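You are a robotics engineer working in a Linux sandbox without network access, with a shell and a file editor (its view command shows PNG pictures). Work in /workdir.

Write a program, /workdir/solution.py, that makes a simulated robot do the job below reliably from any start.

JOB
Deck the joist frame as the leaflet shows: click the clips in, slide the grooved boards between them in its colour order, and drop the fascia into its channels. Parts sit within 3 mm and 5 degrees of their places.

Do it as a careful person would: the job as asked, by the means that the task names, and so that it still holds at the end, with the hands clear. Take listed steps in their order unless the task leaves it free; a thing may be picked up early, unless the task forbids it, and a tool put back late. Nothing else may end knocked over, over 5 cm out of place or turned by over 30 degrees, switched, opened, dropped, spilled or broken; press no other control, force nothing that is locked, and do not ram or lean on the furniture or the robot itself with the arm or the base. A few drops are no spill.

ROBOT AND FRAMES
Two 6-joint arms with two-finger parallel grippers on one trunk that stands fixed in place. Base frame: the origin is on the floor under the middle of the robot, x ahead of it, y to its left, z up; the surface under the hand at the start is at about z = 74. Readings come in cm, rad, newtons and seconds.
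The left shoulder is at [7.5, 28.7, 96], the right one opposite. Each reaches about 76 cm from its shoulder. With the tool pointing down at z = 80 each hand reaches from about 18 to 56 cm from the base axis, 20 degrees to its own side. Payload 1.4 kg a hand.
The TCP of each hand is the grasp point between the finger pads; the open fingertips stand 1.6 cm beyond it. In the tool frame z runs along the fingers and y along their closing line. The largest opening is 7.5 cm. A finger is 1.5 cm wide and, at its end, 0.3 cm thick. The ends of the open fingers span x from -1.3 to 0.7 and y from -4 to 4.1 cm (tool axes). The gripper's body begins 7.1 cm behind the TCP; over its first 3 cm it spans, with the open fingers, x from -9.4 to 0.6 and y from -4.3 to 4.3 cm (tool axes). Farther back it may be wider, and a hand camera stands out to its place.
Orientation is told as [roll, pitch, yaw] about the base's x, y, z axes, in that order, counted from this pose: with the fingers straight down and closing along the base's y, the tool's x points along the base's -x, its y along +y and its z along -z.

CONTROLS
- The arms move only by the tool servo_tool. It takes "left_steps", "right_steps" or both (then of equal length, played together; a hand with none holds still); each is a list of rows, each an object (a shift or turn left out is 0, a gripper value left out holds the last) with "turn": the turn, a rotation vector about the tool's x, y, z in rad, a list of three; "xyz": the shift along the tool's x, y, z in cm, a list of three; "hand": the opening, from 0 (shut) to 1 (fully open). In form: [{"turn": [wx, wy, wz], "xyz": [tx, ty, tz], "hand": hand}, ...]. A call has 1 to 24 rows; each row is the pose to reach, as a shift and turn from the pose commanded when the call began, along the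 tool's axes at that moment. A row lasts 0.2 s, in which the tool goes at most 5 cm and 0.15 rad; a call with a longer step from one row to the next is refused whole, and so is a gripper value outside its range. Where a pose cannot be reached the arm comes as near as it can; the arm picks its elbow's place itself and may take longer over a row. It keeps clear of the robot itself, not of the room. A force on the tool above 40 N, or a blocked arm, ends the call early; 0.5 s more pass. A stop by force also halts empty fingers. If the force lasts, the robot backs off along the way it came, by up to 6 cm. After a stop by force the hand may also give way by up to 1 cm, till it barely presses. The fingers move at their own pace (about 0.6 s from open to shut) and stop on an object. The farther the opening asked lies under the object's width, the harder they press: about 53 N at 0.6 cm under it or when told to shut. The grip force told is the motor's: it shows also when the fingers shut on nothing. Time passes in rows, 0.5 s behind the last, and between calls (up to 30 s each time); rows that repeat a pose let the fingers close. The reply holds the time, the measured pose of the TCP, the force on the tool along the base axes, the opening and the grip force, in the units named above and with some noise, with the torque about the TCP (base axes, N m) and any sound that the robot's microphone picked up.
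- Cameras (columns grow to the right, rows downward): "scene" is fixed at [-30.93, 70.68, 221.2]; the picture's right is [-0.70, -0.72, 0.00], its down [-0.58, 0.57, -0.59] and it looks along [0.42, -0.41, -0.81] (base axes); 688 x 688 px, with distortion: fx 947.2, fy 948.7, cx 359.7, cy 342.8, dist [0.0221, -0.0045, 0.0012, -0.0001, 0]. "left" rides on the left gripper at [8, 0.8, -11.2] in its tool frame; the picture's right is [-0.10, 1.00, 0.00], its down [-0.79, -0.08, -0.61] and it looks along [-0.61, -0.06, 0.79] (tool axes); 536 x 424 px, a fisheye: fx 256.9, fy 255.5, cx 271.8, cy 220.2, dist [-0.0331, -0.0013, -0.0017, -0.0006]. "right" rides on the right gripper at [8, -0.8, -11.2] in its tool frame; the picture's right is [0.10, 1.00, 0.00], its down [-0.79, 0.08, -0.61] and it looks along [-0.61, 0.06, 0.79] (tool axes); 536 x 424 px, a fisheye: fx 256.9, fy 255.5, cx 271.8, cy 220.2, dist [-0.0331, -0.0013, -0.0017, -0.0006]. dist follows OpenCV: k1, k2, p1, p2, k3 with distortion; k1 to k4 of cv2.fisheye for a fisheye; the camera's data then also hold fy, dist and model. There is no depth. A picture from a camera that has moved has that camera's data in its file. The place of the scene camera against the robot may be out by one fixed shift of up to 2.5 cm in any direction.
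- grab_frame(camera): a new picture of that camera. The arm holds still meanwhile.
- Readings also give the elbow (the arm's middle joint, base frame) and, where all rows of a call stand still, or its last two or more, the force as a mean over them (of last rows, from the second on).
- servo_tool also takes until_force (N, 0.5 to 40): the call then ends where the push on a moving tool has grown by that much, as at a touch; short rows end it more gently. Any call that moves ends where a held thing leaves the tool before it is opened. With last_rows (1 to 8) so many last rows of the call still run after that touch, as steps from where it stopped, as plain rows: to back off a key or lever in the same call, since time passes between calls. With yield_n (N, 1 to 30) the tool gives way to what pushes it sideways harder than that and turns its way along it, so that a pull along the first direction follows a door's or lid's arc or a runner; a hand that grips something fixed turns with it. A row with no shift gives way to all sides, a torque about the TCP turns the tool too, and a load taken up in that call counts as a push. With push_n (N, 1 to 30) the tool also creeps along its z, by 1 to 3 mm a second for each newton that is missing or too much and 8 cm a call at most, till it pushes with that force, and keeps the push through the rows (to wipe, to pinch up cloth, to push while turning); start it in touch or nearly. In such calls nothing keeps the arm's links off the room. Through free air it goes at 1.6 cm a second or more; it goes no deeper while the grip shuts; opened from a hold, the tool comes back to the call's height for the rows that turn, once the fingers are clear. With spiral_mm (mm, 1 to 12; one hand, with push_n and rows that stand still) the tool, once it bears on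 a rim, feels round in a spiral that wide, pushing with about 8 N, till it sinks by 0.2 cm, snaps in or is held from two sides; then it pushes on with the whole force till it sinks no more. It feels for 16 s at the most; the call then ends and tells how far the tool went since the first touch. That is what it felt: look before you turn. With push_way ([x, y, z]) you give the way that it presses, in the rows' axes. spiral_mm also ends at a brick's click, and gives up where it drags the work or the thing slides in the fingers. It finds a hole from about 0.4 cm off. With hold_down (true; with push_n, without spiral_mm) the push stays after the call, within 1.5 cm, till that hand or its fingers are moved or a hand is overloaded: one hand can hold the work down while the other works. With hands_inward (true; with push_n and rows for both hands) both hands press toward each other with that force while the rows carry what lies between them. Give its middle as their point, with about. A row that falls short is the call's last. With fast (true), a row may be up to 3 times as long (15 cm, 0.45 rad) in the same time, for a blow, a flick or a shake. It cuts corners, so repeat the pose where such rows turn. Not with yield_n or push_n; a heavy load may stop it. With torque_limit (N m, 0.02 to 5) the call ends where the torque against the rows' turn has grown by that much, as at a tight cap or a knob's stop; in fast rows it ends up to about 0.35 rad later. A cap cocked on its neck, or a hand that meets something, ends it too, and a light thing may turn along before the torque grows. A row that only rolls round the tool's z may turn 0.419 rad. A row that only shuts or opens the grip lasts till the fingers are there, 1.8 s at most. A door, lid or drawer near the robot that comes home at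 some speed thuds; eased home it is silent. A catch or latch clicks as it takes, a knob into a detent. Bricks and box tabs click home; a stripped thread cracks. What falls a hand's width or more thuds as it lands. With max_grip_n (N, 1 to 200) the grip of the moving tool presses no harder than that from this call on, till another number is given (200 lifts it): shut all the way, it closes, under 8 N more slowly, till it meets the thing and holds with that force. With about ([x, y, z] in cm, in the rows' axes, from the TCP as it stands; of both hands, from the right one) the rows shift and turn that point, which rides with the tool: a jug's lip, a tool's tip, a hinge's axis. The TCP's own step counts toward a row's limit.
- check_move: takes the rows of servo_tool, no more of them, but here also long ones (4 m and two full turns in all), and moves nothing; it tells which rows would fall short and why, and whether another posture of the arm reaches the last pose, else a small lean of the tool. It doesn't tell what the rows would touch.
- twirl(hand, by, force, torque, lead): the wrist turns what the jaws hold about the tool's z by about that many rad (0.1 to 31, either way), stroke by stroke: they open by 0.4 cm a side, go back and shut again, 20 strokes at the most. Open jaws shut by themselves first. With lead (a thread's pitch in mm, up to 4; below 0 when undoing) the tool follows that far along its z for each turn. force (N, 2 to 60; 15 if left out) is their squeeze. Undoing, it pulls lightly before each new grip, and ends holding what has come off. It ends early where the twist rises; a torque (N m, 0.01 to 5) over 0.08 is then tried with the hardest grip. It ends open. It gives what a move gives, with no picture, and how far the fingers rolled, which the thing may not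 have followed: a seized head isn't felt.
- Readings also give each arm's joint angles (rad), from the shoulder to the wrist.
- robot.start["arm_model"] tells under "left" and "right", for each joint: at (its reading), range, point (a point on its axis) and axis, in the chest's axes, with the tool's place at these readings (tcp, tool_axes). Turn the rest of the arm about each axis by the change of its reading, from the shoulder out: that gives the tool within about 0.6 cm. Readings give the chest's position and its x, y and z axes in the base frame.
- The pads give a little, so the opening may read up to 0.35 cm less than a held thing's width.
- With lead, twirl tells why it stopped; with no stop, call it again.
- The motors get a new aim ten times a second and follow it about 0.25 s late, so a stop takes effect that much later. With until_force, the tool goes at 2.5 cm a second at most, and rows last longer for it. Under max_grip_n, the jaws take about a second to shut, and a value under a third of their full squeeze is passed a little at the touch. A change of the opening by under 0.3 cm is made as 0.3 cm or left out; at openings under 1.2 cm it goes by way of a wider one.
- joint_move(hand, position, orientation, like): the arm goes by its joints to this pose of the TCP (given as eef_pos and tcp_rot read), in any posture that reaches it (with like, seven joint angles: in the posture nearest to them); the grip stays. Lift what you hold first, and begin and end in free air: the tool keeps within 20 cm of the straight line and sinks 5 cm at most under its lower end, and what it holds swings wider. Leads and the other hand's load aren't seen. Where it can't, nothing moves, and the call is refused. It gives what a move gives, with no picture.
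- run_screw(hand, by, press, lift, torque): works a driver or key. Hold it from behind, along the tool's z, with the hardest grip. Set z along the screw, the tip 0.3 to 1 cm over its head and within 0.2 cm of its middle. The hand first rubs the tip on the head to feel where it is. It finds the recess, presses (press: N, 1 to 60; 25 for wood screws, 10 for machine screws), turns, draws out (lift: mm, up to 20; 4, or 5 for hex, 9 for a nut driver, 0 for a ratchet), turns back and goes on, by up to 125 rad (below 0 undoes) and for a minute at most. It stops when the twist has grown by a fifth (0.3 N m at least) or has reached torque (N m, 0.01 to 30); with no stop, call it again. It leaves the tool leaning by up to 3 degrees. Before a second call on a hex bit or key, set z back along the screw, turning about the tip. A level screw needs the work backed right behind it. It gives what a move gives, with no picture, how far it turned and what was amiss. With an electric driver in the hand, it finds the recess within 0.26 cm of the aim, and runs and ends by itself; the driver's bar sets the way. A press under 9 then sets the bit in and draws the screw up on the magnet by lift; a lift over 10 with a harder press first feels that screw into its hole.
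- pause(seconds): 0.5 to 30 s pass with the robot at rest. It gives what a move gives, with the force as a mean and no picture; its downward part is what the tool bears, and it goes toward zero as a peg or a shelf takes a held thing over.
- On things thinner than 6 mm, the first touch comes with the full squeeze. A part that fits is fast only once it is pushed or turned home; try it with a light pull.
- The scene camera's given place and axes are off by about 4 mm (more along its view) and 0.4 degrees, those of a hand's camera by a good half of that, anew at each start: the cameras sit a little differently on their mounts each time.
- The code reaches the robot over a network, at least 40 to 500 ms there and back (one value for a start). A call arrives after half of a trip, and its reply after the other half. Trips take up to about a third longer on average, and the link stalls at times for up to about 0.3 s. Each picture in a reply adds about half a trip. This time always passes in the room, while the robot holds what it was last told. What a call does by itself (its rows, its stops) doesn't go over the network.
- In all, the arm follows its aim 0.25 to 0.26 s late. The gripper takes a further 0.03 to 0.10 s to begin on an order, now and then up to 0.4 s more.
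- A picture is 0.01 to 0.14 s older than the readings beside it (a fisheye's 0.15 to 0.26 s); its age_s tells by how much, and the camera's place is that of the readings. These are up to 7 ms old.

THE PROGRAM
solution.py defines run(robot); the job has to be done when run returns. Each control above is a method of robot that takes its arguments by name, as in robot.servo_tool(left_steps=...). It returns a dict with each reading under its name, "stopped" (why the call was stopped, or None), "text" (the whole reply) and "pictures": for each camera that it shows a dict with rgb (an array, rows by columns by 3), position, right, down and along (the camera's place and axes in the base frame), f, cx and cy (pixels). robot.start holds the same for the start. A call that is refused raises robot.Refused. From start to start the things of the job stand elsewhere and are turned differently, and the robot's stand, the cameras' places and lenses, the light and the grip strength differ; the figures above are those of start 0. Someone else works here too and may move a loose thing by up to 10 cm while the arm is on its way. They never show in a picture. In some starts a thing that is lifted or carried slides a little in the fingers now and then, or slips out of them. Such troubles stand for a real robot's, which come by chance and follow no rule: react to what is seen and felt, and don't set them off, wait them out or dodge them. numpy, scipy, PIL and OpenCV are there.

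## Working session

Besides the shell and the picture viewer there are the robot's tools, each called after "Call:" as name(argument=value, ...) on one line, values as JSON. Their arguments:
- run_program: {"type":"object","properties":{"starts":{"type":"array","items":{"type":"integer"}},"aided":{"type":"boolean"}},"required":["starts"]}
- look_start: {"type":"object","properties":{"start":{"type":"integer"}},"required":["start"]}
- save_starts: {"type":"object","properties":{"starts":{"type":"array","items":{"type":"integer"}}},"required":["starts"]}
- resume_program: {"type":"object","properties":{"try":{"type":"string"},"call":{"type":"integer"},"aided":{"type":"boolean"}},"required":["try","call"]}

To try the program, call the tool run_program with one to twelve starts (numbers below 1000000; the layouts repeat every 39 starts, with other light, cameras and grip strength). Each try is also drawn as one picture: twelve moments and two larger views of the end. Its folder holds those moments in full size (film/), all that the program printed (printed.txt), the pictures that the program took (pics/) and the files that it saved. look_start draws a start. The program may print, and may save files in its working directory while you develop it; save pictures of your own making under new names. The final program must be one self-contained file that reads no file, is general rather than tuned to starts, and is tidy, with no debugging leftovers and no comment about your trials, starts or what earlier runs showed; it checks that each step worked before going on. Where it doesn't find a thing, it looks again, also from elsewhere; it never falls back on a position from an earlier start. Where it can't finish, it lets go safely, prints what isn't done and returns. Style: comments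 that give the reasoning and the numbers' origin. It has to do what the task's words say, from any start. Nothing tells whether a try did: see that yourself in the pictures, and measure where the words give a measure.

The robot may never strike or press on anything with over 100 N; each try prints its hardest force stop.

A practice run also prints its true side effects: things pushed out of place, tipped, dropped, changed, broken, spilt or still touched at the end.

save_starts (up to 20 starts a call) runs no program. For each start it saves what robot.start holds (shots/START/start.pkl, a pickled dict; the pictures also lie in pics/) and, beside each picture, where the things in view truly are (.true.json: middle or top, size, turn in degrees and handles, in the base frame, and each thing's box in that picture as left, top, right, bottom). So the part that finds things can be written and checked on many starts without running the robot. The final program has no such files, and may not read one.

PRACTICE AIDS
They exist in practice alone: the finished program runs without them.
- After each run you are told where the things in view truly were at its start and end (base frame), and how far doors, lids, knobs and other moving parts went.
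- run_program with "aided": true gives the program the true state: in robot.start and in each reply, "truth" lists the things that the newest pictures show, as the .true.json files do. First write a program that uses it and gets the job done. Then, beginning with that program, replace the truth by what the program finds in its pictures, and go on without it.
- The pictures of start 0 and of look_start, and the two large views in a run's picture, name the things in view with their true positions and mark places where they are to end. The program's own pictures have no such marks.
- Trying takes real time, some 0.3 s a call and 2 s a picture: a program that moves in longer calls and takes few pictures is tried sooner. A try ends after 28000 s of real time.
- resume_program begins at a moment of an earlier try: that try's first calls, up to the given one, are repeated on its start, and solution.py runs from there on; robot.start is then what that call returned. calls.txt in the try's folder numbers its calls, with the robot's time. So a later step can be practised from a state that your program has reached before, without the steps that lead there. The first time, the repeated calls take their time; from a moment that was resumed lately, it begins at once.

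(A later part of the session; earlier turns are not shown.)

Call:
run_program(starts=[1060,1061,1062,1063,1064,1065,1066,1067,1068,1069,1070,1071])

```text
start 1060: the program ran to its end; ended at 962 s after 507 calls; force stops 0; side effects: none; picture: runs/080_start1060/film.png
truly, at the start (base frame, cm): grey grooved board middle [64.2, 30.3, 75.2], turned -96.0 degrees; beige grooved board middle [53.3, 44.6, 75.2], turned 33.0 degrees; red grooved board middle [32.0, 35.9, 75.2], turned 8.0 degrees; white fascia board middle [36.0, -9.5, 77.7], turned -85.0 degrees; black deck clip middle [48.8, -14.7, 76.6], turned -95.0 degrees; black deck clip middle [48.5, -18.5, 76.6], turned -95.0 degrees; black deck clip middle [48.2, -22.3, 76.6], turned -95.0 degrees; black deck clip middle [47.9, -26.1, 76.6], turned -95.0 degrees; black deck clip middle [53.8, -15.1, 76.6], turned -95.0 degrees; black deck clip middle [53.5, -18.9, 76.6], turned -95.0 degrees; black deck clip middle [53.2, -22.7, 76.6], turned -95.0 degrees; black deck clip middle [52.9, -26.5, 76.6], turned -95.0 degrees; folded blue t-shirt middle [44.8, -55.2, 77.1], turned -89.0 degrees; folded blue t-shirt middle [45.1, -54.8, 75.0], turned -91.0 degrees; clip holder middle [50.9, -20.6, 75.0], turned -95.0 degrees
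truly, at the end (base frame, cm): grey grooved board middle [53.2, 16.4, 80.2], turned -90.0 degrees; beige grooved board middle [53.3, 10.0, 80.2], turned 90.0 degrees; red grooved board middle [53.2, 3.6, 80.2], turned -90.0 degrees; white fascia board middle [43.7, 10.0, 77.7], turned -90.0 degrees; black deck clip middle [58.2, 19.6, 79.6], turned -90.0 degrees; black deck clip middle [58.2, 13.2, 79.6], turned -90.0 degrees; black deck clip middle [58.2, 0.4, 79.6], turned -90.0 degrees; black deck clip middle [48.2, 19.6, 79.6], turned -90.0 degrees; black deck clip middle [48.2, 13.2, 79.6], turned -90.0 degrees; black deck clip middle [48.2, 0.4, 79.6], turned -90.0 degrees; clip holder middle [50.3, -20.6, 75.0], turned -95.0 degrees; folded blue t-shirt middle [44.8, -55.2, 77.1], turned -89.0 degrees; folded blue t-shirt middle [45.1, -54.8, 75.0], turned -91.0 degrees; orange border piece middle [47.2, 58.9, 75.1], turned -1.0 degrees
The deck is done.

start 1061: the program ran to its end; ended at 823 s after 422 calls; force stops 0; side effects: none; picture: runs/080_start1061/film.png
truly, at the start (base frame, cm): grey grooved board middle [60.9, 27.0, 75.2], turned -79.0 degrees; beige grooved board middle [57.8, 39.8, 75.2], turned -91.0 degrees; red grooved board middle [38.9, 31.4, 75.2], turned 140.0 degrees; white fascia board middle [35.5, -16.6, 77.7], turned -109.0 degrees; black deck clip middle [45.3, -18.3, 76.6], turned -88.0 degrees; black deck clip middle [45.4, -22.1, 76.6], turned -88.0 degrees; black deck clip middle [45.5, -25.9, 76.6], turned -88.0 degrees; black deck clip middle [45.6, -29.7, 76.6], turned -88.0 degrees; black deck clip middle [50.4, -22.0, 76.6], turned -88.0 degrees; black deck clip middle [50.5, -25.8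, 76.6], turned -88.0 degrees; black deck clip middle [50.6, -29.6, 76.6], turned -88.0 degrees; folded blue t-shirt middle [44.8, -60.2, 77.1], turned -89.0 degrees; folded blue t-shirt middle [45.1, -59.8, 75.0], turned -91.0 degrees; clip holder middle [48.0, -24.0, 75.0], turned -88.0 degrees
truly, at the end (base frame, cm): grey grooved board middle [53.3, 11.4, 80.2], turned -90.0 degrees; beige grooved board middle [53.3, 5.0, 80.2], turned -90.0 degrees; red grooved board middle [53.3, -1.3, 80.2], turned 90.0 degrees; white fascia board middle [43.7, 5.1, 77.7], turned -90.0 degrees; black deck clip middle [58.2, 14.6, 79.6], turned -90.0 degrees; black deck clip middle [58.2, 8.2, 79.6], turned -90.0 degrees; black deck clip middle [58.2, -4.6, 79.6], turned -90.0 degrees; black deck clip middle [48.2, 14.6, 79.6], turned -90.0 degrees; black deck clip middle [48.2, 8.2, 79.6], turned -90.0 degrees; black deck clip middle [48.2, 1.8, 79.6], turned -90.0 degrees; black deck clip middle [48.2, -4.6, 79.6], turned -90.0 degrees; black deck clip middle [58.2, 1.8, 79.6], turned -90.0 degrees; clip holder middle [47.2, -24.1, 75.0], turned -89.0 degrees; orange border piece middle [47.2, 53.9, 75.1], turned -1.0 degrees; folded blue t-shirt middle [44.8, -60.2, 77.1], turned -89.0 degrees; folded blue t-shirt middle [45.1, -59.8, 75.0], turned -91.0 degrees
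The deck is done.

start 1062: the program ran to its end; ended at 802 s after 409 calls; force stops 0; side effects: none; picture: runs/080_start1062/film.png
truly, at the start (base frame, cm): grey grooved board middle [49.5, 36.5, 75.2], turned -71.0 degrees; beige grooved board middle [49.6, 50.0, 75.2], turned -93.0 degrees; red grooved board middle [29.5, 42.3, 75.2], turned -18.0 degrees; white fascia board middle [29.9, -3.2, 77.7], turned -103.0 degrees; black deck clip middle [42.5, -11.9, 76.6], turned -61.0 degrees; black deck clip middle [44.3, -15.3, 76.6], turned -61.0 degrees; black deck clip middle [46.1, -18.6, 76.6], turned -61.0 degrees; black deck clip middle [47.9, -22.0, 76.6], turned -61.0 degrees; black deck clip middle [46.9, -9.5, 76.6], turned -61.0 degrees; black deck clip middle [48.7, -12.9, 76.6], turned -61.0 degrees; black deck clip middle [50.5, -16.2, 76.6], turned -61.0 degrees; black deck clip middle [52.3, -19.6, 76.6], turned -61.0 degrees; folded blue t-shirt middle [39.7, -50.2, 77.1], turned -89.0 degrees; folded blue t-shirt middle [40.0, -49.8, 75.0], turned -91.0 degrees; clip holder middle [47.4, -15.8, 75.0], turned -61.0 degrees
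truly, at the end (base frame, cm): grey grooved board middle [48.2, 21.4, 80.2], turned -90.0 degrees; beige grooved board middle [48.2, 15.0, 80.2], turned -90.0 degrees; red grooved board middle [48.3, 8.5, 80.2], turned -90.0 degrees; white fascia board middle [38.8, 14.9, 77.7], turned -90.0 degrees; black deck clip middle [53.2, 24.6, 79.6], turned -90.0 degrees; black deck clip middle [53.2, 18.2, 79.6], turned -90.0 degrees; black deck clip middle [53.2, 11.8, 79.6], turned -91.0 degrees; black deck clip middle [53.2, 5.4, 79.6], turned -90.0 degrees; black deck clip middle [43.2, 24.6, 79.6], turned -90.0 degrees; black deck clip middle [43.2, 18.2, 79.6], turned -90.0 degrees; black deck clip middle [43.2, 11.8, 79.6], turned -90.0 degrees; black deck clip middle [43.2, 5.4, 79.6], turned -90.0 degrees; clip holder middle [46.5, -16.1, 75.0], turned -61.0 degrees; folded blue t-shirt middle [39.7, -50.2, 77.1], turned -89.0 degrees; folded blue t-shirt middle [40.0, -49.8, 75.0], turned -91.0 degrees
The deck is done.

start 1063: the program ran to its end; ended at 887 s after 443 calls; force stops 0; side effects: none; picture: runs/080_start1063/film.png
truly, at the start (base frame, cm): grey grooved board middle [63.1, 26.1, 75.2], turned -89.0 degrees; beige grooved board middle [64.3, 37.8, 75.2], turned -87.0 degrees; red grooved board middle [42.9, 31.8, 75.2], turned 172.0 degrees; white fascia board middle [34.9, -22.7, 77.7], turned -86.0 degrees; black deck clip middle [46.3, -18.6, 76.6], turned -71.0 degrees; black deck clip middle [47.6, -22.2, 76.6], turned -71.0 degrees; black deck clip middle [48.8, -25.8, 76.6], turned -71.0 degrees; black deck clip middle [50.0, -29.4, 76.6], turned -71.0 degrees; black deck clip middle [51.0, -17.0,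 76.6], turned -71.0 degrees; black deck clip middle [52.3, -20.6, 76.6], turned -71.0 degrees; black deck clip middle [53.5, -24.2, 76.6], turned -71.0 degrees; black deck clip middle [54.8, -27.8, 76.6], turned -71.0 degrees; folded blue t-shirt middle [49.7, -60.2, 77.1], turned -89.0 degrees; folded blue t-shirt middle [50.0, -59.8, 75.0], turned -91.0 degrees; clip holder middle [50.5, -23.2, 75.0], turned -71.0 degrees
truly, at the end (base frame, cm): grey grooved board middle [58.2, 11.4, 80.2], turned -90.0 degrees; beige grooved board middle [58.3, 5.0, 80.2], turned -90.0 degrees; red grooved board middle [58.3, -1.4, 80.2], turned 90.0 degrees; white fascia board middle [48.8, 5.0, 77.7], turned -90.0 degrees; black deck clip middle [63.2, 14.6, 79.6], turned -90.0 degrees; black deck clip middle [63.2, 8.2, 79.6], turned -90.0 degrees; black deck clip middle [63.2, -4.6, 79.6], turned -90.0 degrees; black deck clip middle [53.2, 14.6, 79.6], turned -90.0 degrees; black deck clip middle [53.2, 8.2, 79.6], turned -90.0 degrees; black deck clip middle [53.2, 1.8, 79.6], turned -90.0 degrees; black deck clip middle [53.2, -4.6, 79.6], turned -90.0 degrees; black deck clip middle [63.2, 1.8, 79.6], turned -91.0 degrees; clip holder middle [49.8, -23.4, 75.0], turned -71.0 degrees; orange border piece middle [52.2, 53.9, 75.1], turned -1.0 degrees
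The deck is done.

start 1064: the program ran to its end; ended at 874 s after 494 calls; force stops 0; side effects: none; picture: runs/080_start1064/film.png
truly, at the start (base frame, cm): grey grooved board middle [63.3, 19.1, 75.2], turned -89.0 degrees; beige grooved board middle [62.1, 28.2, 75.2], turned -77.0 degrees; red grooved board middle [40.1, 16.9, 75.2], turned 21.0 degrees; white fascia board middle [38.3, -32.1, 77.7], turned -67.0 degrees; black deck clip middle [51.4, -29.6, 76.6], turned -89.0 degrees; black deck clip middle [51.5, -33.4, 76.6], turned -89.0 degrees; black deck clip middle [51.6, -37.2, 76.6], turned -89.0 degrees; black deck clip middle [51.7, -41.0, 76.6], turned -89.0 degrees; black deck clip middle [56.4, -29.5, 76.6], turned -89.0 degrees; black deck clip middle [56.5, -33.3, 76.6], turned -89.0 degrees; black deck clip middle [56.6, -37.1, 76.6], turned -89.0 degrees; black deck clip middle [56.7, -40.9, 76.6], turned -89.0 degrees; clip holder middle [54.0, -35.3, 75.0], turned -89.0 degrees
truly, at the end (base frame, cm): grey grooved board middle [58.2, 1.4, 80.2], turned -90.0 degrees; beige grooved board middle [58.3, -5.0, 80.2], turned -90.0 degrees; red grooved board middle [58.3, -11.3, 80.2], turned 90.0 degrees; white fascia board middle [48.7, -5.1, 77.7], turned 90.0 degrees; black deck clip middle [63.2, 4.6, 79.6], turned -90.0 degrees; black deck clip middle [63.2, -1.8, 79.6], turned -91.0 degrees; black deck clip middle [63.2, -14.6, 79.6], turned -90.0 degrees; black deck clip middle [53.2, -14.6, 79.6], turned -90.0 degrees; black deck clip middle [63.2, -8.2, 79.6], turned -90.0 degrees; black deck clip middle [53.2, 4.6, 79.6], turned -90.0 degrees; black deck clip middle [53.2, -1.8, 79.6],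 turned -90.0 degrees; black deck clip middle [53.2, -8.2, 79.6], turned -90.0 degrees; clip holder middle [53.3, -35.3, 75.0], turned -88.0 degrees; orange border piece middle [52.2, 43.9, 75.1], turned -1.0 degrees; brown border piece middle [52.2, 50.5, 75.1], turned 1.0 degrees
The deck is done.

start 1065: the program ran to its end; ended at 820 s after 454 calls; force stops 0; side effects: none; picture: runs/080_start1065/film.png
truly, at the start (base frame, cm): grey grooved board middle [68.7, 27.1, 75.2], turned -94.0 degrees; beige grooved board middle [59.2, 36.4, 75.2], turned -79.0 degrees; red grooved board middle [34.8, 27.7, 75.2], turned -10.0 degrees; white fascia board middle [40.2, -30.4, 77.7], turned -111.0 degrees; black deck clip middle [50.8, -21.2, 76.6], turned -92.0 degrees; black deck clip middle [50.7, -25.0, 76.6], turned -92.0 degrees; black deck clip middle [50.5, -28.8, 76.6], turned -92.0 degrees; black deck clip middle [50.4, -32.6, 76.6], turned -92.0 degrees; black deck clip middle [55.8, -21.4, 76.6], turned -92.0 degrees; black deck clip middle [55.7, -25.1, 76.6], turned -92.0 degrees; black deck clip middle [55.5, -28.9, 76.6], turned -92.0 degrees; black deck clip middle [55.4, -32.7, 76.6], turned -92.0 degrees; folded blue t-shirt middle [44.7, -60.2, 77.1], turned -89.0 degrees; folded blue t-shirt middle [45.0, -59.8, 75.0], turned -91.0 degrees; clip holder middle [53.1, -27.0, 75.0], turned -92.0 degrees
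truly, at the end (base frame, cm): grey grooved board middle [53.3, 11.3, 80.2], turned -90.0 degrees; beige grooved board middle [53.3, 5.0, 80.2], turned -90.0 degrees; red grooved board middle [53.3, -1.4, 80.2], turned -90.0 degrees; white fascia board middle [43.8, 5.0, 77.7], turned -90.0 degrees; black deck clip middle [48.2, -4.6, 79.6], turned -90.0 degrees; black deck clip middle [48.2, 1.8, 79.6], turned -90.0 degrees; black deck clip middle [48.2, 8.2, 79.6], turned -90.0 degrees; black deck clip middle [58.2, 14.6, 79.6], turned -90.0 degrees; black deck clip middle [58.2, 8.2, 79.6], turned -90.0 degrees; black deck clip middle [58.2, 1.8, 79.6], turned -90.0 degrees; black deck clip middle [58.2, -4.6, 79.6], turned -91.0 degrees; black deck clip middle [48.2, 14.6, 79.6], turned -91.0 degrees; clip holder middle [52.4, -27.0, 75.0], turned -92.0 degrees; orange border piece middle [47.2, 53.9, 75.1], turned -1.0 degrees; folded blue t-shirt middle [44.7, -60.2, 77.1], turned -89.0 degrees; folded blue t-shirt middle [45.0, -59.8, 75.0], turned -91.0 degrees
The deck is done.

start 1066: the program ran to its end; ended at 803 s after 365 calls; force stops 0; side effects: none; picture: runs/080_start1066/film.png
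truly, at the start (base frame, cm): grey grooved board middle [50.6, 25.6, 75.2], turned -83.0 degrees; beige grooved board middle [59.9, 35.4, 75.2], turned 99.0 degrees; red grooved board middle [29.3, 20.9, 75.2], turned 29.0 degrees; white fascia board middle [28.4, -20.6, 77.7], turned -98.0 degrees; black deck clip middle [45.2, -15.1, 76.6], turned -127.0 degrees; black deck clip middle [42.9, -18.1, 76.6], turned -127.0 degrees; black deck clip middle [40.7, -21.2, 76.6], turned -127.0 degrees; black deck clip middle [38.4, -24.2, 76.6], turned -127.0 degrees; black deck clip middle [49.2, -18.1, 76.6], turned -127.0 degrees; black deck clip middle [46.9, -21.1, 76.6], turned -127.0 degrees; black deck clip middle [44.7, -24.2, 76.6], turned -127.0 degrees; black deck clip middle [42.4, -27.2, 76.6], turned -127.0 degrees; clip holder middle [43.8, -21.1, 75.0], turned -127.0 degrees
truly, at the end (base frame, cm): grey grooved board middle [48.2, 11.4, 80.2], turned -90.0 degrees; beige grooved board middle [48.3, 5.0, 80.2], turned 90.0 degrees; red grooved board middle [48.3, -1.4, 80.2], turned 90.0 degrees; white fascia board middle [38.8, 5.0, 77.7], turned -90.0 degrees; black deck clip middle [53.2, 14.6, 79.6], turned -89.0 degrees; black deck clip middle [53.2, 1.8, 79.6], turned -90.0 degrees; black deck clip middle [53.2, -4.6, 79.6], turned -90.0 degrees; black deck clip middle [43.2, 8.2, 79.6], turned -89.0 degrees; black deck clip middle [53.2, 8.2, 79.6], turned -90.0 degrees; black deck clip middle [43.2, 14.6, 79.6], turned -90.0 degrees; black deck clip middle [43.2, 1.8, 79.6], turned -90.0 degrees; black deck clip middle [43.2, -4.6, 79.6], turned -90.0 degrees; clip holder middle [43.3, -21.0, 75.0], turned -126.0 degrees; orange border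 piece middle [42.2, 53.9, 75.1], turned -1.0 degrees; folded blue t-shirt middle [39.8, -60.2, 77.1], turned -89.0 degrees; folded blue t-shirt middle [40.1, -59.8, 75.0], turned -91.0 degrees
The deck is done.

start 1067: the program ran to its end; ended at 728 s after 381 calls; force stops 0; side effects: none; picture: runs/080_start1067/film.png
truly, at the start (base frame, cm): grey grooved board middle [45.2, 26.1, 75.2], turned -90.0 degrees; beige grooved board middle [57.8, 35.4, 75.2], turned -102.0 degrees; red grooved board middle [27.1, 19.8, 75.2], turned 11.0 degrees; white fascia board middle [20.4, -14.8, 77.7], turned -87.0 degrees; black deck clip middle [40.1, -14.4, 76.6], turned -104.0 degrees; black deck clip middle [39.2, -18.1, 76.6], turned -104.0 degrees; black deck clip middle [38.3, -21.8, 76.6], turned -104.0 degrees; black deck clip middle [37.4, -25.5, 76.6], turned -104.0 degrees; black deck clip middle [44.9, -15.6, 76.6], turned -104.0 degrees; black deck clip middle [44.0, -19.3, 76.6], turned -104.0 degrees; black deck clip middle [43.2, -23.0, 76.6], turned -104.0 degrees; black deck clip middle [42.3, -26.7, 76.6], turned -104.0 degrees; folded blue t-shirt middle [34.8, -60.2, 77.1], turned -89.0 degrees; folded blue t-shirt middle [35.1, -59.8, 75.0], turned -91.0 degrees; clip holder middle [41.2, -20.5, 75.0], turned -104.0 degrees
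truly, at the end (base frame, cm): grey grooved board middle [43.3, 11.4, 80.2], turned -90.0 degrees; beige grooved board middle [43.3, 5.0, 80.2], turned -90.0 degrees; red grooved board middle [43.3, -1.4, 80.2], turned 90.0 degrees; white fascia board middle [33.8, 5.0, 77.7], turned -90.0 degrees; black deck clip middle [48.2, 14.6, 79.6], turned -90.0 degrees; black deck clip middle [48.2, 1.8, 79.6], turned -89.0 degrees; black deck clip middle [48.2, -4.6, 79.6], turned -90.0 degrees; black deck clip middle [38.2, 14.6, 79.6], turned -90.0 degrees; black deck clip middle [38.2, 8.2, 79.6], turned -90.0 degrees; black deck clip middle [38.2, 1.8, 79.6], turned -90.0 degrees; black deck clip middle [38.2, -4.6, 79.6], turned -90.0 degrees; clip holder middle [40.4, -20.5, 75.0], turned -105.0 degrees; orange border piece middle [37.2, 53.9, 75.1], turned -1.0 degrees; folded blue t-shirt middle [34.8, -60.2, 77.1], turned -89.0 degrees; folded blue t-shirt middle [35.1, -59.8, 75.0], turned -91.0 degrees; brown border piece middle [37.2, 60.5, 75.1], turned 1.0 degrees
The deck is done.

start 1068: the program ran to its end; ended at 754 s after 382 calls; force stops 0; side effects: none; picture: runs/080_start1068/film.png
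truly, at the start (base frame, cm): grey grooved board middle [52.3, 16.8, 75.2], turned -98.0 degrees; beige grooved board middle [52.1, 29.4, 75.2], turned -89.0 degrees; red grooved board middle [25.5, 16.5, 75.2], turned -30.0 degrees; white fascia board middle [20.8, -22.6, 77.7], turned -100.0 degrees; black deck clip middle [33.6, -28.5, 76.6], turned -63.0 degrees; black deck clip middle [35.3, -31.9, 76.6], turned -63.0 degrees; black deck clip middle [37.0, -35.3, 76.6], turned -63.0 degrees; black deck clip middle [38.7, -38.7, 76.6], turned -63.0 degrees; black deck clip middle [38.0, -26.3, 76.6], turned -63.0 degrees; black deck clip middle [39.7, -29.7, 76.6], turned -63.0 degrees; black deck clip middle [41.5, -33.0, 76.6], turned -63.0 degrees; black deck clip middle [43.2, -36.4, 76.6], turned -63.0 degrees; clip holder middle [38.4, -32.5, 75.0], turned -63.0 degrees; deck leaflet middle [66.4, -14.4, 87.3], turned -98.0 degrees
truly, at the end (base frame, cm): grey grooved board middle [43.3, 1.4, 80.2], turned -90.0 degrees; beige grooved board middle [43.2, -5.0, 80.2], turned -90.0 degrees; red grooved board middle [43.3, -11.3, 80.2], turned -90.0 degrees; white fascia board middle [33.7, -4.9, 77.7], turned -90.0 degrees; black deck clip middle [48.2, 4.6, 79.6], turned -90.0 degrees; black deck clip middle [48.2, -1.8, 79.6], turned -90.0 degrees; black deck clip middle [48.2, -8.2, 79.6], turned -90.0 degrees; black deck clip middle [48.2, -14.6, 79.6], turned -90.0 degrees; black deck clip middle [38.2, 4.6, 79.6], turned -90.0 degrees; black deck clip middle [38.2, -1.8, 79.6], turned -90.0 degrees; black deck clip middle [38.2, -8.2, 79.6], turned -90.0 degrees; black deck clip middle [38.2, -14.6, 79.6], turned -90.0 degrees; clip holder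 middle [38.0, -32.5, 75.0], turned -63.0 degrees; orange border piece middle [37.2, 43.9, 75.1], turned -1.0 degrees; brown border piece middle [37.2, 50.5, 75.1], turned 1.0 degrees; orange border piece middle [53.2, 43.9, 75.1], turned -1.0 degrees
Setback: the fingers do not get astride the red board.
The deck is done.

start 1069: the program ran to its end; ended at 761 s after 385 calls; force stops 0; side effects: none; picture: runs/080_start1069/film.png
truly, at the start (base frame, cm): grey grooved board middle [65.9, 17.6, 75.2], turned -80.0 degrees; beige grooved board middle [57.1, 28.8, 75.2], turned -91.0 degrees; red grooved board middle [36.0, 13.6, 75.2], turned 161.0 degrees; white fascia board middle [32.4, -34.8, 77.7], turned -88.0 degrees; black deck clip middle [41.5, -30.0, 76.6], turned -56.0 degrees; black deck clip middle [43.7, -33.2, 76.6], turned -56.0 degrees; black deck clip middle [45.8, -36.3, 76.6], turned -56.0 degrees; black deck clip middle [47.9, -39.5, 76.6], turned -56.0 degrees; black deck clip middle [45.7, -27.2, 76.6], turned -56.0 degrees; black deck clip middle [47.8, -30.4, 76.6], turned -56.0 degrees; black deck clip middle [49.9, -33.5, 76.6], turned -56.0 degrees; black deck clip middle [52.1, -36.7, 76.6], turned -56.0 degrees; folded blue t-shirt middle [44.7, -70.2, 77.1], turned -89.0 degrees; folded blue t-shirt middle [45.0, -69.8, 75.0], turned -91.0 degrees; clip holder middle [46.8, -33.3, 75.0], turned -56.0 degrees
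truly, at the end (base frame, cm): grey grooved board middle [53.3, 1.4, 80.2], turned -90.0 degrees; beige grooved board middle [53.3, -5.0, 80.2], turned -90.0 degrees; red grooved board middle [53.3, -11.3, 80.2], turned 90.0 degrees; white fascia board middle [43.8, -5.0, 77.7], turned 90.0 degrees; black deck clip middle [58.2, -1.8, 79.6], turned -90.0 degrees; black deck clip middle [58.2, -8.2, 79.6], turned -90.0 degrees; black deck clip middle [58.2, -14.6, 79.6], turned -90.0 degrees; black deck clip middle [48.2, 4.6, 79.6], turned -90.0 degrees; black deck clip middle [48.2, -1.8, 79.6], turned -90.0 degrees; black deck clip middle [48.2, -8.2, 79.6], turned -90.0 degrees; black deck clip middle [58.2, 4.6, 79.6], turned -91.0 degrees; black deck clip middle [48.2, -14.6, 79.6], turned -90.0 degrees; clip holder middle [46.0, -33.1, 75.0], turned -55.0 degrees; orange border piece middle [47.2, 43.9, 75.1], turned -1.0 degrees; brown border piece middle [47.2, 50.5, 75.1], turned 1.0 degrees; brown border piece middle [47.2, 57.1, 75.1], turned 1.0 degrees
The deck is done.

start 1070: the program ran to its end; ended at 755 s after 376 calls; force stops 0; side effects: none; picture: runs/080_start1070/film.png
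truly, at the start (base frame, cm): grey grooved board middle [62.7, 22.9, 75.2], turned -88.0 degrees; beige grooved board middle [62.8, 33.9, 75.2], turned -85.0 degrees; red grooved board middle [42.9, 29.1, 75.2], turned 22.0 degrees; white fascia board middle [28.6, -23.3, 77.7], turned -95.0 degrees; black deck clip middle [47.4, -20.0, 76.6], turned -97.0 degrees; black deck clip middle [47.0, -23.7, 76.6], turned -97.0 degrees; black deck clip middle [46.5, -27.5, 76.6], turned -97.0 degrees; black deck clip middle [46.1, -31.3, 76.6], turned -97.0 degrees; black deck clip middle [52.4, -20.6, 76.6], turned -97.0 degrees; black deck clip middle [51.9, -24.3, 76.6], turned -97.0 degrees; black deck clip middle [51.5, -28.1, 76.6], turned -97.0 degrees; black deck clip middle [51.0, -31.9, 76.6], turned -97.0 degrees; clip holder middle [49.2, -25.9, 75.0], turned -97.0 degrees
truly, at the end (base frame, cm): grey grooved board middle [53.3, 6.3, 80.2], turned -90.0 degrees; beige grooved board middle [53.3, 0.0, 80.2], turned -90.0 degrees; red grooved board middle [53.3, -6.3, 80.2], turned 90.0 degrees; white fascia board middle [43.8, 0.0, 77.7], turned 90.0 degrees; black deck clip middle [58.2, 9.6, 79.6], turned -90.0 degrees; black deck clip middle [58.2, -3.2, 79.6], turned -90.0 degrees; black deck clip middle [58.2, -9.6, 79.6], turned -90.0 degrees; black deck clip middle [48.2, 9.6, 79.6], turned -90.0 degrees; black deck clip middle [58.2, 3.2, 79.6], turned -90.0 degrees; black deck clip middle [48.2, 3.2, 79.6], turned -90.0 degrees; black deck clip middle [48.2, -3.2, 79.6], turned -90.0 degrees; black deck clip middle [48.2, -9.6, 79.6], turned -90.0 degrees; clip holder middle [48.7, -26.0, 75.0], turned -97.0 degrees; orange border piece middle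 [47.2, 48.9, 75.1], turned -1.0 degrees; brown border piece middle [47.2, 55.5, 75.1], turned 1.0 degrees
Setback: what the right hand held has slipped out.
The deck is done.

start 1071: the program ran to its end; ended at 782 s after 370 calls; force stops 0; side effects: none; picture: runs/080_start1071/film.png
truly, at the start (base frame, cm): grey grooved board middle [55.5, 20.1, 75.2], turned -81.0 degrees; beige grooved board middle [64.0, 32.7, 75.2], turned 82.0 degrees; red grooved board middle [34.6, 24.2, 75.2], turned -25.0 degrees; white fascia board middle [29.5, -27.8, 77.7], turned -91.0 degrees; black deck clip middle [47.8, -20.2, 76.6], turned -81.0 degrees; black deck clip middle [48.4, -23.9, 76.6], turned -81.0 degrees; black deck clip middle [49.1, -27.7, 76.6], turned -81.0 degrees; black deck clip middle [49.7, -31.4, 76.6], turned -81.0 degrees; black deck clip middle [52.8, -19.3, 76.6], turned -81.0 degrees; black deck clip middle [53.4, -23.1, 76.6], turned -81.0 degrees; black deck clip middle [54.0, -26.8, 76.6], turned -81.0 degrees; black deck clip middle [54.6, -30.6, 76.6], turned -81.0 degrees; folded blue t-shirt middle [44.7, -65.2, 77.1], turned -89.0 degrees; folded blue t-shirt middle [45.0, -64.8, 75.0], turned -91.0 degrees
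truly, at the end (base frame, cm): grey grooved board middle [53.3, 6.3, 80.2], turned -90.0 degrees; beige grooved board middle [53.3, 0.0, 80.2], turned 90.0 degrees; red grooved board middle [53.3, -6.4, 80.2], turned -90.0 degrees; white fascia board middle [43.7, 0.0, 77.7], turned 90.0 degrees; black deck clip middle [58.2, 9.6, 79.6], turned -90.0 degrees; black deck clip middle [58.2, -3.2, 79.6], turned -90.0 degrees; black deck clip middle [58.2, -9.6, 79.6], turned -90.0 degrees; black deck clip middle [58.2, 3.2, 79.6], turned -91.0 degrees; black deck clip middle [48.2, 9.6, 79.6], turned -90.0 degrees; black deck clip middle [48.2, 3.2, 79.6], turned -90.0 degrees; black deck clip middle [48.2, -3.2, 79.6], turned -90.0 degrees; black deck clip middle [48.2, -9.6, 79.6], turned -90.0 degrees; clip holder middle [50.5, -25.7, 75.0], turned -81.0 degrees; orange border piece middle [47.2, 48.9, 75.1], turned -1.0 degrees; brown border piece middle [47.2, 55.5, 75.1], turned 1.0 degrees
The deck is done.
```

Call:
run_program(starts=[1072,1073,1074])

```text
start 1072: the program ran to its end; ended at 877 s after 477 calls; force stops 0; side effects: none; picture: runs/081_start1072/film.png
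truly, at the start (base frame, cm): grey grooved board middle [56.6, 25.5, 75.2], turned -94.0 degrees; beige grooved board middle [56.0, 36.5, 75.2], turned -108.0 degrees; red grooved board middle [38.2, 28.0, 75.2], turned 22.0 degrees; white fascia board middle [43.2, -25.7, 77.7], turned -98.0 degrees; black deck clip middle [51.1, -16.5, 76.6], turned -69.0 degrees; black deck clip middle [52.4, -20.0, 76.6], turned -69.0 degrees; black deck clip middle [53.8, -23.5, 76.6], turned -69.0 degrees; black deck clip middle [55.2, -27.1, 76.6], turned -69.0 degrees; black deck clip middle [55.7, -14.6, 76.6], turned -69.0 degrees; black deck clip middle [57.1, -18.2, 76.6], turned -69.0 degrees; black deck clip middle [58.5, -21.7, 76.6], turned -69.0 degrees; black deck clip middle [59.9, -25.3, 76.6], turned -69.0 degrees; clip holder middle [55.5, -20.9, 75.0], turned -69.0 degrees
truly, at the end (base frame, cm): grey grooved board middle [53.2, 11.4, 80.2], turned -90.0 degrees; beige grooved board middle [53.3, 5.0, 80.2], turned -90.0 degrees; red grooved board middle [53.3, -1.4, 80.2], turned 90.0 degrees; white fascia board middle [43.8, 5.0, 77.7], turned -90.0 degrees; black deck clip middle [48.2, -4.6, 79.6], turned -90.0 degrees; black deck clip middle [58.2, 8.2, 79.6], turned -90.0 degrees; black deck clip middle [58.2, 14.6, 79.6], turned -90.0 degrees; black deck clip middle [58.2, -4.6, 79.6], turned -91.0 degrees; black deck clip middle [48.2, 14.6, 79.6], turned -90.0 degrees; black deck clip middle [48.2, 8.2, 79.6], turned -90.0 degrees; black deck clip middle [48.2, 1.8, 79.6], turned -90.0 degrees; black deck clip middle [58.2, 1.8, 79.6], turned -91.0 degrees; clip holder middle [54.5, -21.0, 75.0], turned -70.0 degrees; orange border piece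 middle [47.2, 53.9, 75.1], turned -1.0 degrees; folded blue t-shirt middle [44.7, -60.2, 77.1], turned -89.0 degrees
Setback: the beige board has been moved.
Setback: the beige board is not where it was.
The deck is done.

start 1073: the program ran to its end; ended at 673 s after 342 calls; force stops 0; side effects: none; picture: runs/081_start1073/film.png
truly, at the start (base frame, cm): grey grooved board middle [45.9, 26.6, 75.2], turned -92.0 degrees; beige grooved board middle [45.3, 35.7, 75.2], turned -91.0 degrees; red grooved board middle [25.7, 22.3, 75.2], turned 13.0 degrees; white fascia board middle [24.2, -18.5, 77.7], turned -91.0 degrees; black deck clip middle [34.1, -15.7, 76.6], turned -99.0 degrees; black deck clip middle [33.5, -19.4, 76.6], turned -99.0 degrees; black deck clip middle [32.9, -23.2, 76.6], turned -99.0 degrees; black deck clip middle [32.4, -27.0, 76.6], turned -99.0 degrees; black deck clip middle [39.0, -16.4, 76.6], turned -99.0 degrees; black deck clip middle [38.5, -20.2, 76.6], turned -99.0 degrees; black deck clip middle [37.9, -24.0, 76.6], turned -99.0 degrees; black deck clip middle [37.3, -27.7, 76.6], turned -99.0 degrees; clip holder middle [35.7, -21.7, 75.0], turned -99.0 degrees
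truly, at the end (base frame, cm): grey grooved board middle [43.2, 11.4, 80.2], turned -90.0 degrees; beige grooved board middle [43.3, 5.1, 80.2], turned -90.0 degrees; red grooved board middle [43.3, -1.3, 80.2], turned 90.0 degrees; white fascia board middle [33.8, 5.0, 77.7], turned -90.0 degrees; black deck clip middle [48.2, 14.6, 79.6], turned -90.0 degrees; black deck clip middle [38.2, 8.2, 79.6], turned -90.0 degrees; black deck clip middle [38.2, 1.8, 79.6], turned -90.0 degrees; black deck clip middle [38.2, -4.6, 79.6], turned -90.0 degrees; black deck clip middle [48.2, 8.2, 79.6], turned -90.0 degrees; black deck clip middle [48.2, 1.8, 79.6], turned -90.0 degrees; black deck clip middle [48.2, -4.6, 79.6], turned -89.0 degrees; black deck clip middle [38.2, 14.6, 79.6], turned -89.0 degrees; clip holder middle [35.3, -21.8, 75.0], turned -99.0 degrees; orange border piece middle [37.2, 53.9, 75.1], turned -1.0 degrees; folded blue t-shirt middle [34.8, -60.2, 77.1], turned -89.0 degrees; folded blue t-shirt middle [35.1, -59.8, 75.0], turned -91.0 degrees
The deck is done.

start 1074: the program ran to its end; ended at 885 s after 467 calls; force stops 0; side effects: none; picture: runs/081_start1074/film.png
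truly, at the start (base frame, cm): grey grooved board middle [56.7, 18.4, 75.2], turned -86.0 degrees; beige grooved board middle [61.2, 28.3, 75.2], turned -83.0 degrees; red grooved board middle [31.5, 12.5, 75.2], turned 18.0 degrees; white fascia board middle [34.9, -20.6, 77.7], turned -62.0 degrees; black deck clip middle [52.5, -29.8, 76.6], turned -116.0 degrees; black deck clip middle [50.8, -33.2, 76.6], turned -116.0 degrees; black deck clip middle [49.1, -36.6, 76.6], turned -116.0 degrees; black deck clip middle [47.4, -40.0, 76.6], turned -116.0 degrees; black deck clip middle [57.0, -32.0, 76.6], turned -116.0 degrees; black deck clip middle [55.3, -35.4, 76.6], turned -116.0 degrees; black deck clip middle [53.6, -38.8, 76.6], turned -116.0 degrees; black deck clip middle [51.9, -42.2, 76.6], turned -116.0 degrees; folded blue t-shirt middle [39.7, -70.2, 77.1], turned -89.0 degrees; folded blue t-shirt middle [40.0, -69.8, 75.0], turned -91.0 degrees; clip holder middle [52.2, -36.0, 75.0], turned -116.0 degrees
truly, at the end (base frame, cm): grey grooved board middle [48.3, 1.3, 80.2], turned -90.0 degrees; beige grooved board middle [48.3, -5.0, 80.2], turned -90.0 degrees; red grooved board middle [48.3, -11.4, 80.2], turned -90.0 degrees; white fascia board middle [38.8, -5.0, 77.7], turned 90.0 degrees; black deck clip middle [53.2, -1.8, 79.6], turned -90.0 degrees; black deck clip middle [53.2, -8.2, 79.6], turned -90.0 degrees; black deck clip middle [53.2, 4.6, 79.6], turned -90.0 degrees; black deck clip middle [53.2, -14.6, 79.6], turned -90.0 degrees; black deck clip middle [43.2, 4.6, 79.6], turned -90.0 degrees; black deck clip middle [43.2, -1.8, 79.6], turned -90.0 degrees; black deck clip middle [43.2, -8.2, 79.6], turned -90.0 degrees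; black deck clip middle [43.2, -14.6, 79.6], turned -90.0 degrees; orange border piece middle [42.2, 43.9, 75.1], turned -1.0 degrees; clip holder middle [51.2, -35.9, 75.0], turned -116.0 degrees; brown border piece middle [42.2, 50.5, 75.1], turned 1.0 degrees; orange border piece middle [58.2, 43.9, 75.1], turned -1.0 degrees
Setback: a clip has come unclicked.
The deck is done.
```

```bash
cd /workdir && python - <<'P'
from PIL import Image, ImageDraw
import glob
W,H=400,316
runs=['079_start1051','079_start1056','079_start1058','080_start1060','080_start1067']
im=Image.new('RGB',(4*W,len(runs)*H))
for j,r in enumerate(runs):
    f=[p for p in sorted(glob.glob(f'runs/{r}/pics/*.png'))]
    right=[p for p in f if 'right' in p]
    n=len(f)
    num=lambda p:int(p.split('/')[-1].split('_')[0])
    last=num(f[-1])
    for i,k in enumerate((0.58,0.64,0.70,0.76)):
        p=min(right,key=lambda p:abs(num(p)-k*last))
        a=Image.open(p).rotate(180).resize((W,H)); ImageDraw.Draw(a).text((3,3),r[-4:]+' '+p.split('/')[-1],fill='white')
        im.paste(a,(i*W,j*H))
im.save('v/a.png')
P
```

```text
(no output)
```

View /workdir/v/a.png

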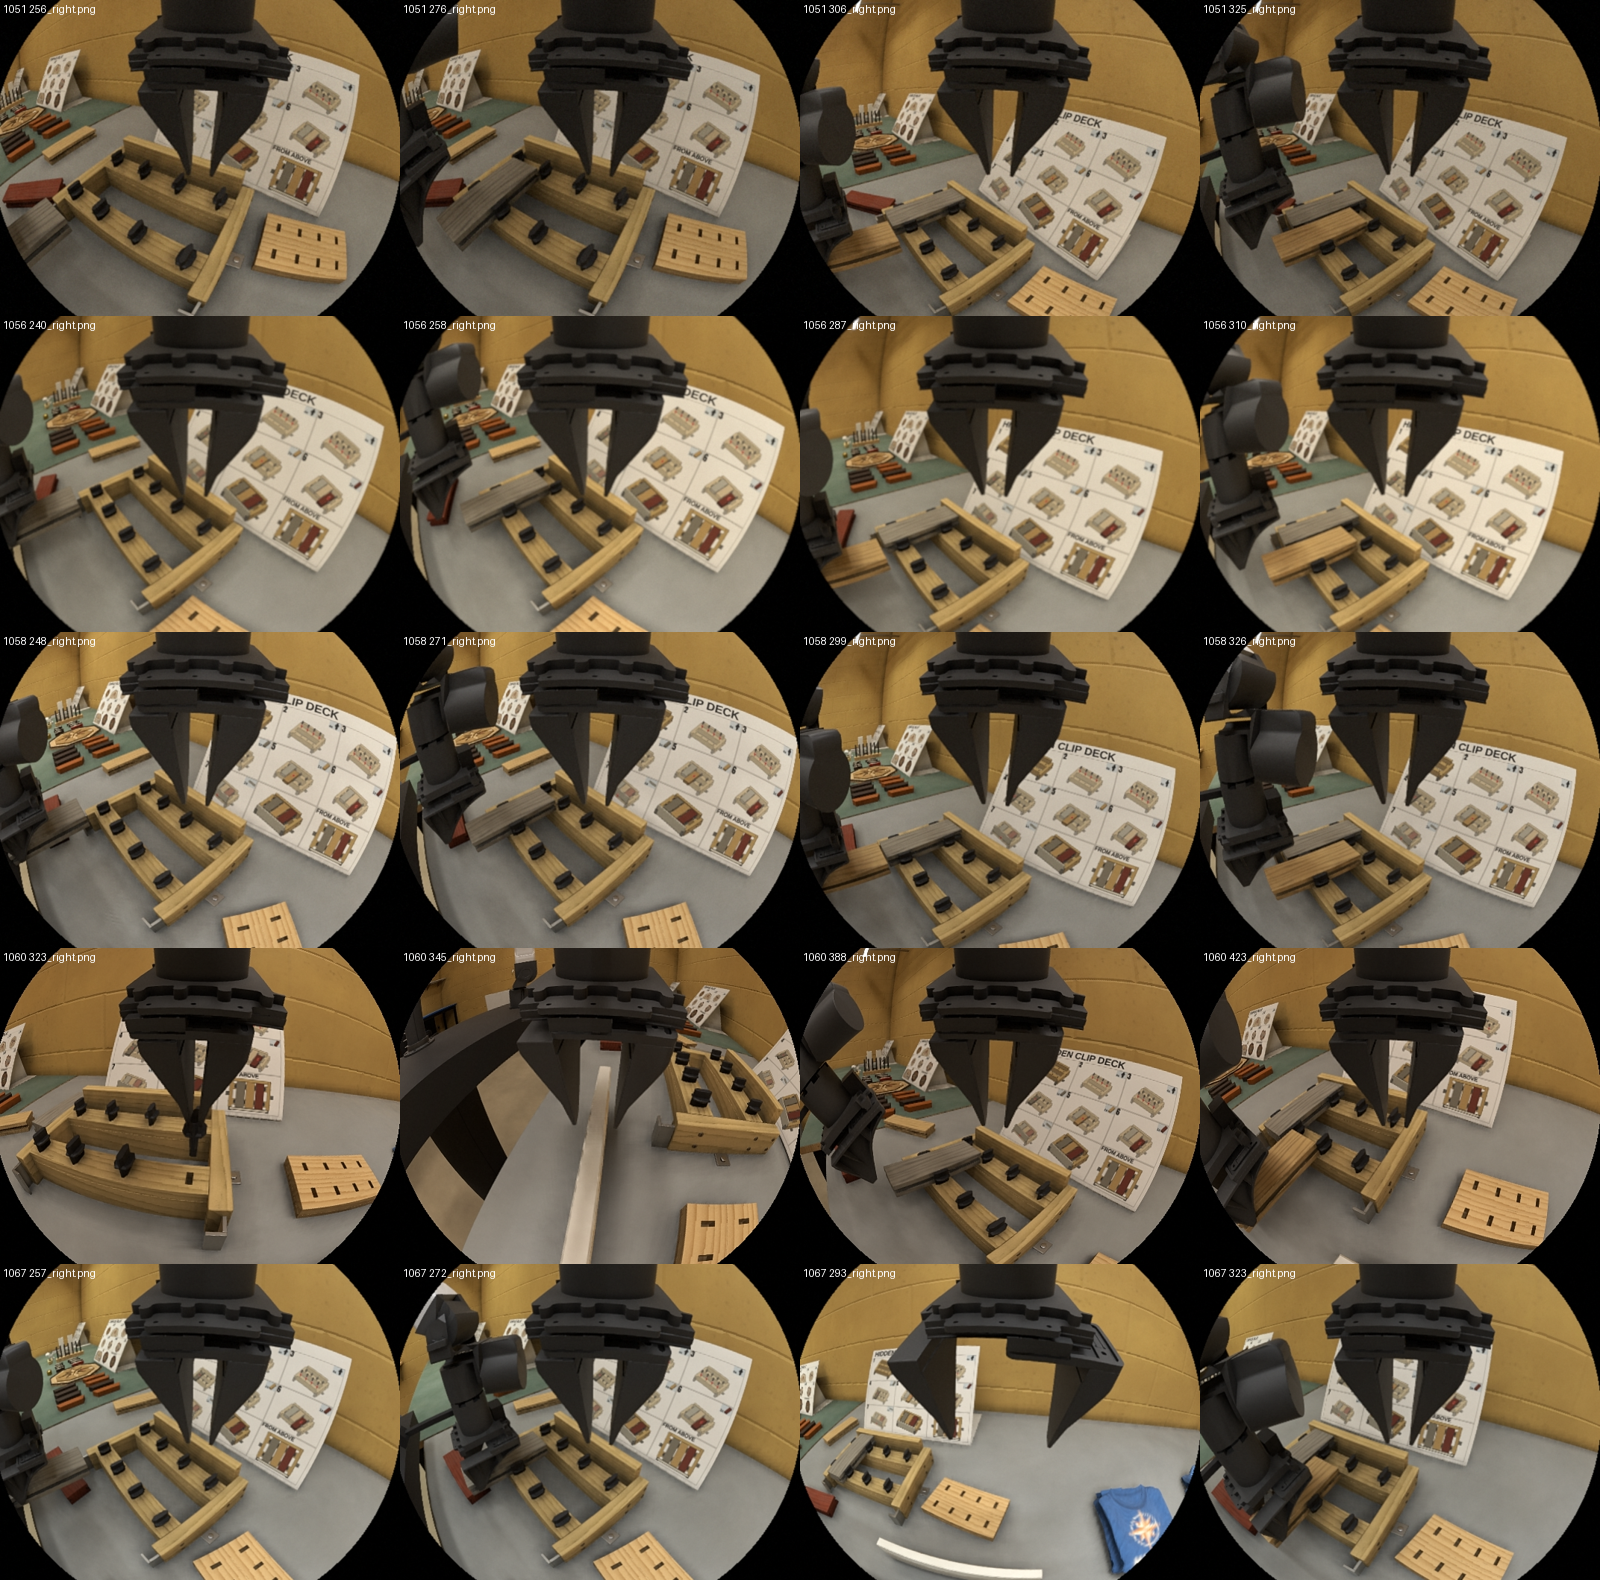

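```bash
cd /workdir && grep -n -B14 -A6 "come unclicked" solution.py | cut -c1-170; cmp solution.py safe_078.py && echo same; grep -l "slipped" runs/07[89]_*/printed.txt runs/08[01]_*/printed.txt; cat runs/07[89]_*/printed.txt runs/08[01]_*/printed.txt | sort | uniq -c | sort -rn
```

```text
2244-        porter, hand = self.porter, self.porter.hand
2245-        self.roll = lean * porter.watcher.hand.mirror
2246-        self.line_up()
2247-        outside, through = porter.shifted(-0.5), False
2248-        try:
2249-            through = self.enter_near(aim_off) and self.reach_ledge() and 'pop' not in hand.sounds
2250-        finally:
2251-            # Straight back first: lifted in its lane, the board would lever the clips out.
2252-            # A pull bends the wrist and raises the nose until it binds, so that is turned down beforehand.
2253-            if hand.load and not through:
2254-                back = porter.shifted(self.room.frame[:3, 0] @ (outside - hand.aim)[:3, 3] - 0.5) @ inv(hand.aim)
2255-                dipped = self.pivoted(hand.aim, spin(pitch=2 * (self.nose()[0] > -JOIST_X)))
2256-                hand.follow([dipped, back @ dipped, outside], pace=1)
2257-        if 'pop' in hand.sounds:
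2258:            raise Setback('a clip has come unclicked')
2259-        return through
2260-
2261-    def release(self):
2262-        """A hand that trails its command would jump on opening and swing the board, so the command first comes back to it."""
2263-        porter, hand = self.porter, self.porter.hand
2264-        self.room.laid[self.lane] = STOP_X - self.nose()[0]
same
runs/078_start1039/printed.txt
runs/078_start1041/printed.txt
runs/078_start1043/printed.txt
runs/079_start1052/printed.txt
runs/080_start1070/printed.txt
     39 The deck is done.
      3 Setback: what the right hand held has slipped out.
      3 Setback: what the left hand held has slipped out.
      3 Setback: the grey board is not where it was.
      3 Setback: the beige board is not where it was.
      2 Setback: the fingers do not get astride the red board.
      2 Setback: the fascia has fallen over.
      1 Setback: the red board is not where it was.
      1 Setback: the fascia is not where it was.
      1 Setback: the beige board has been moved.
      1 Setback: a clip has come unclicked.
```

View /workdir/runs/081_start1074/film.png

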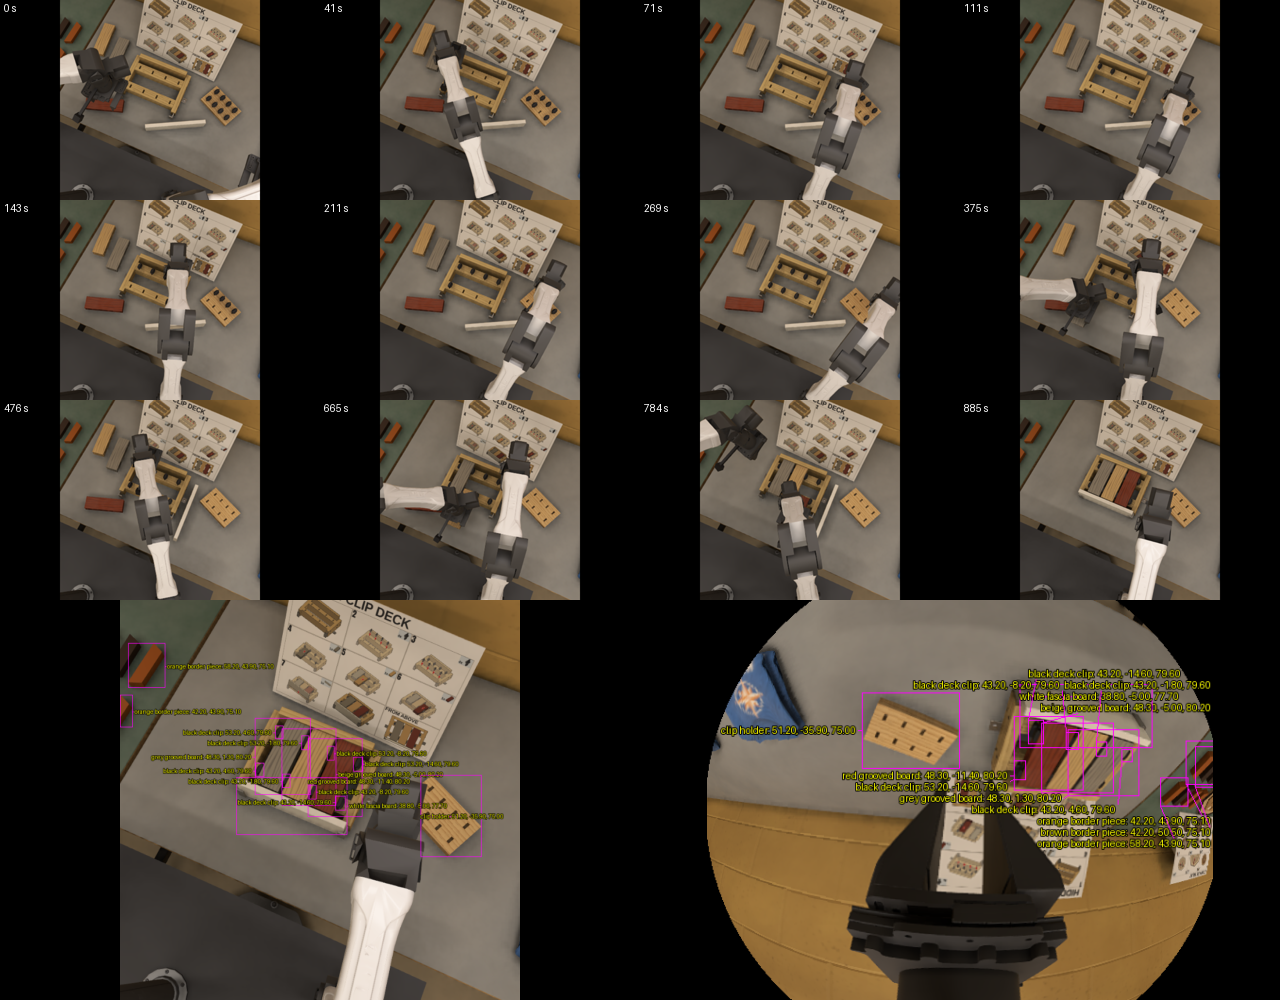

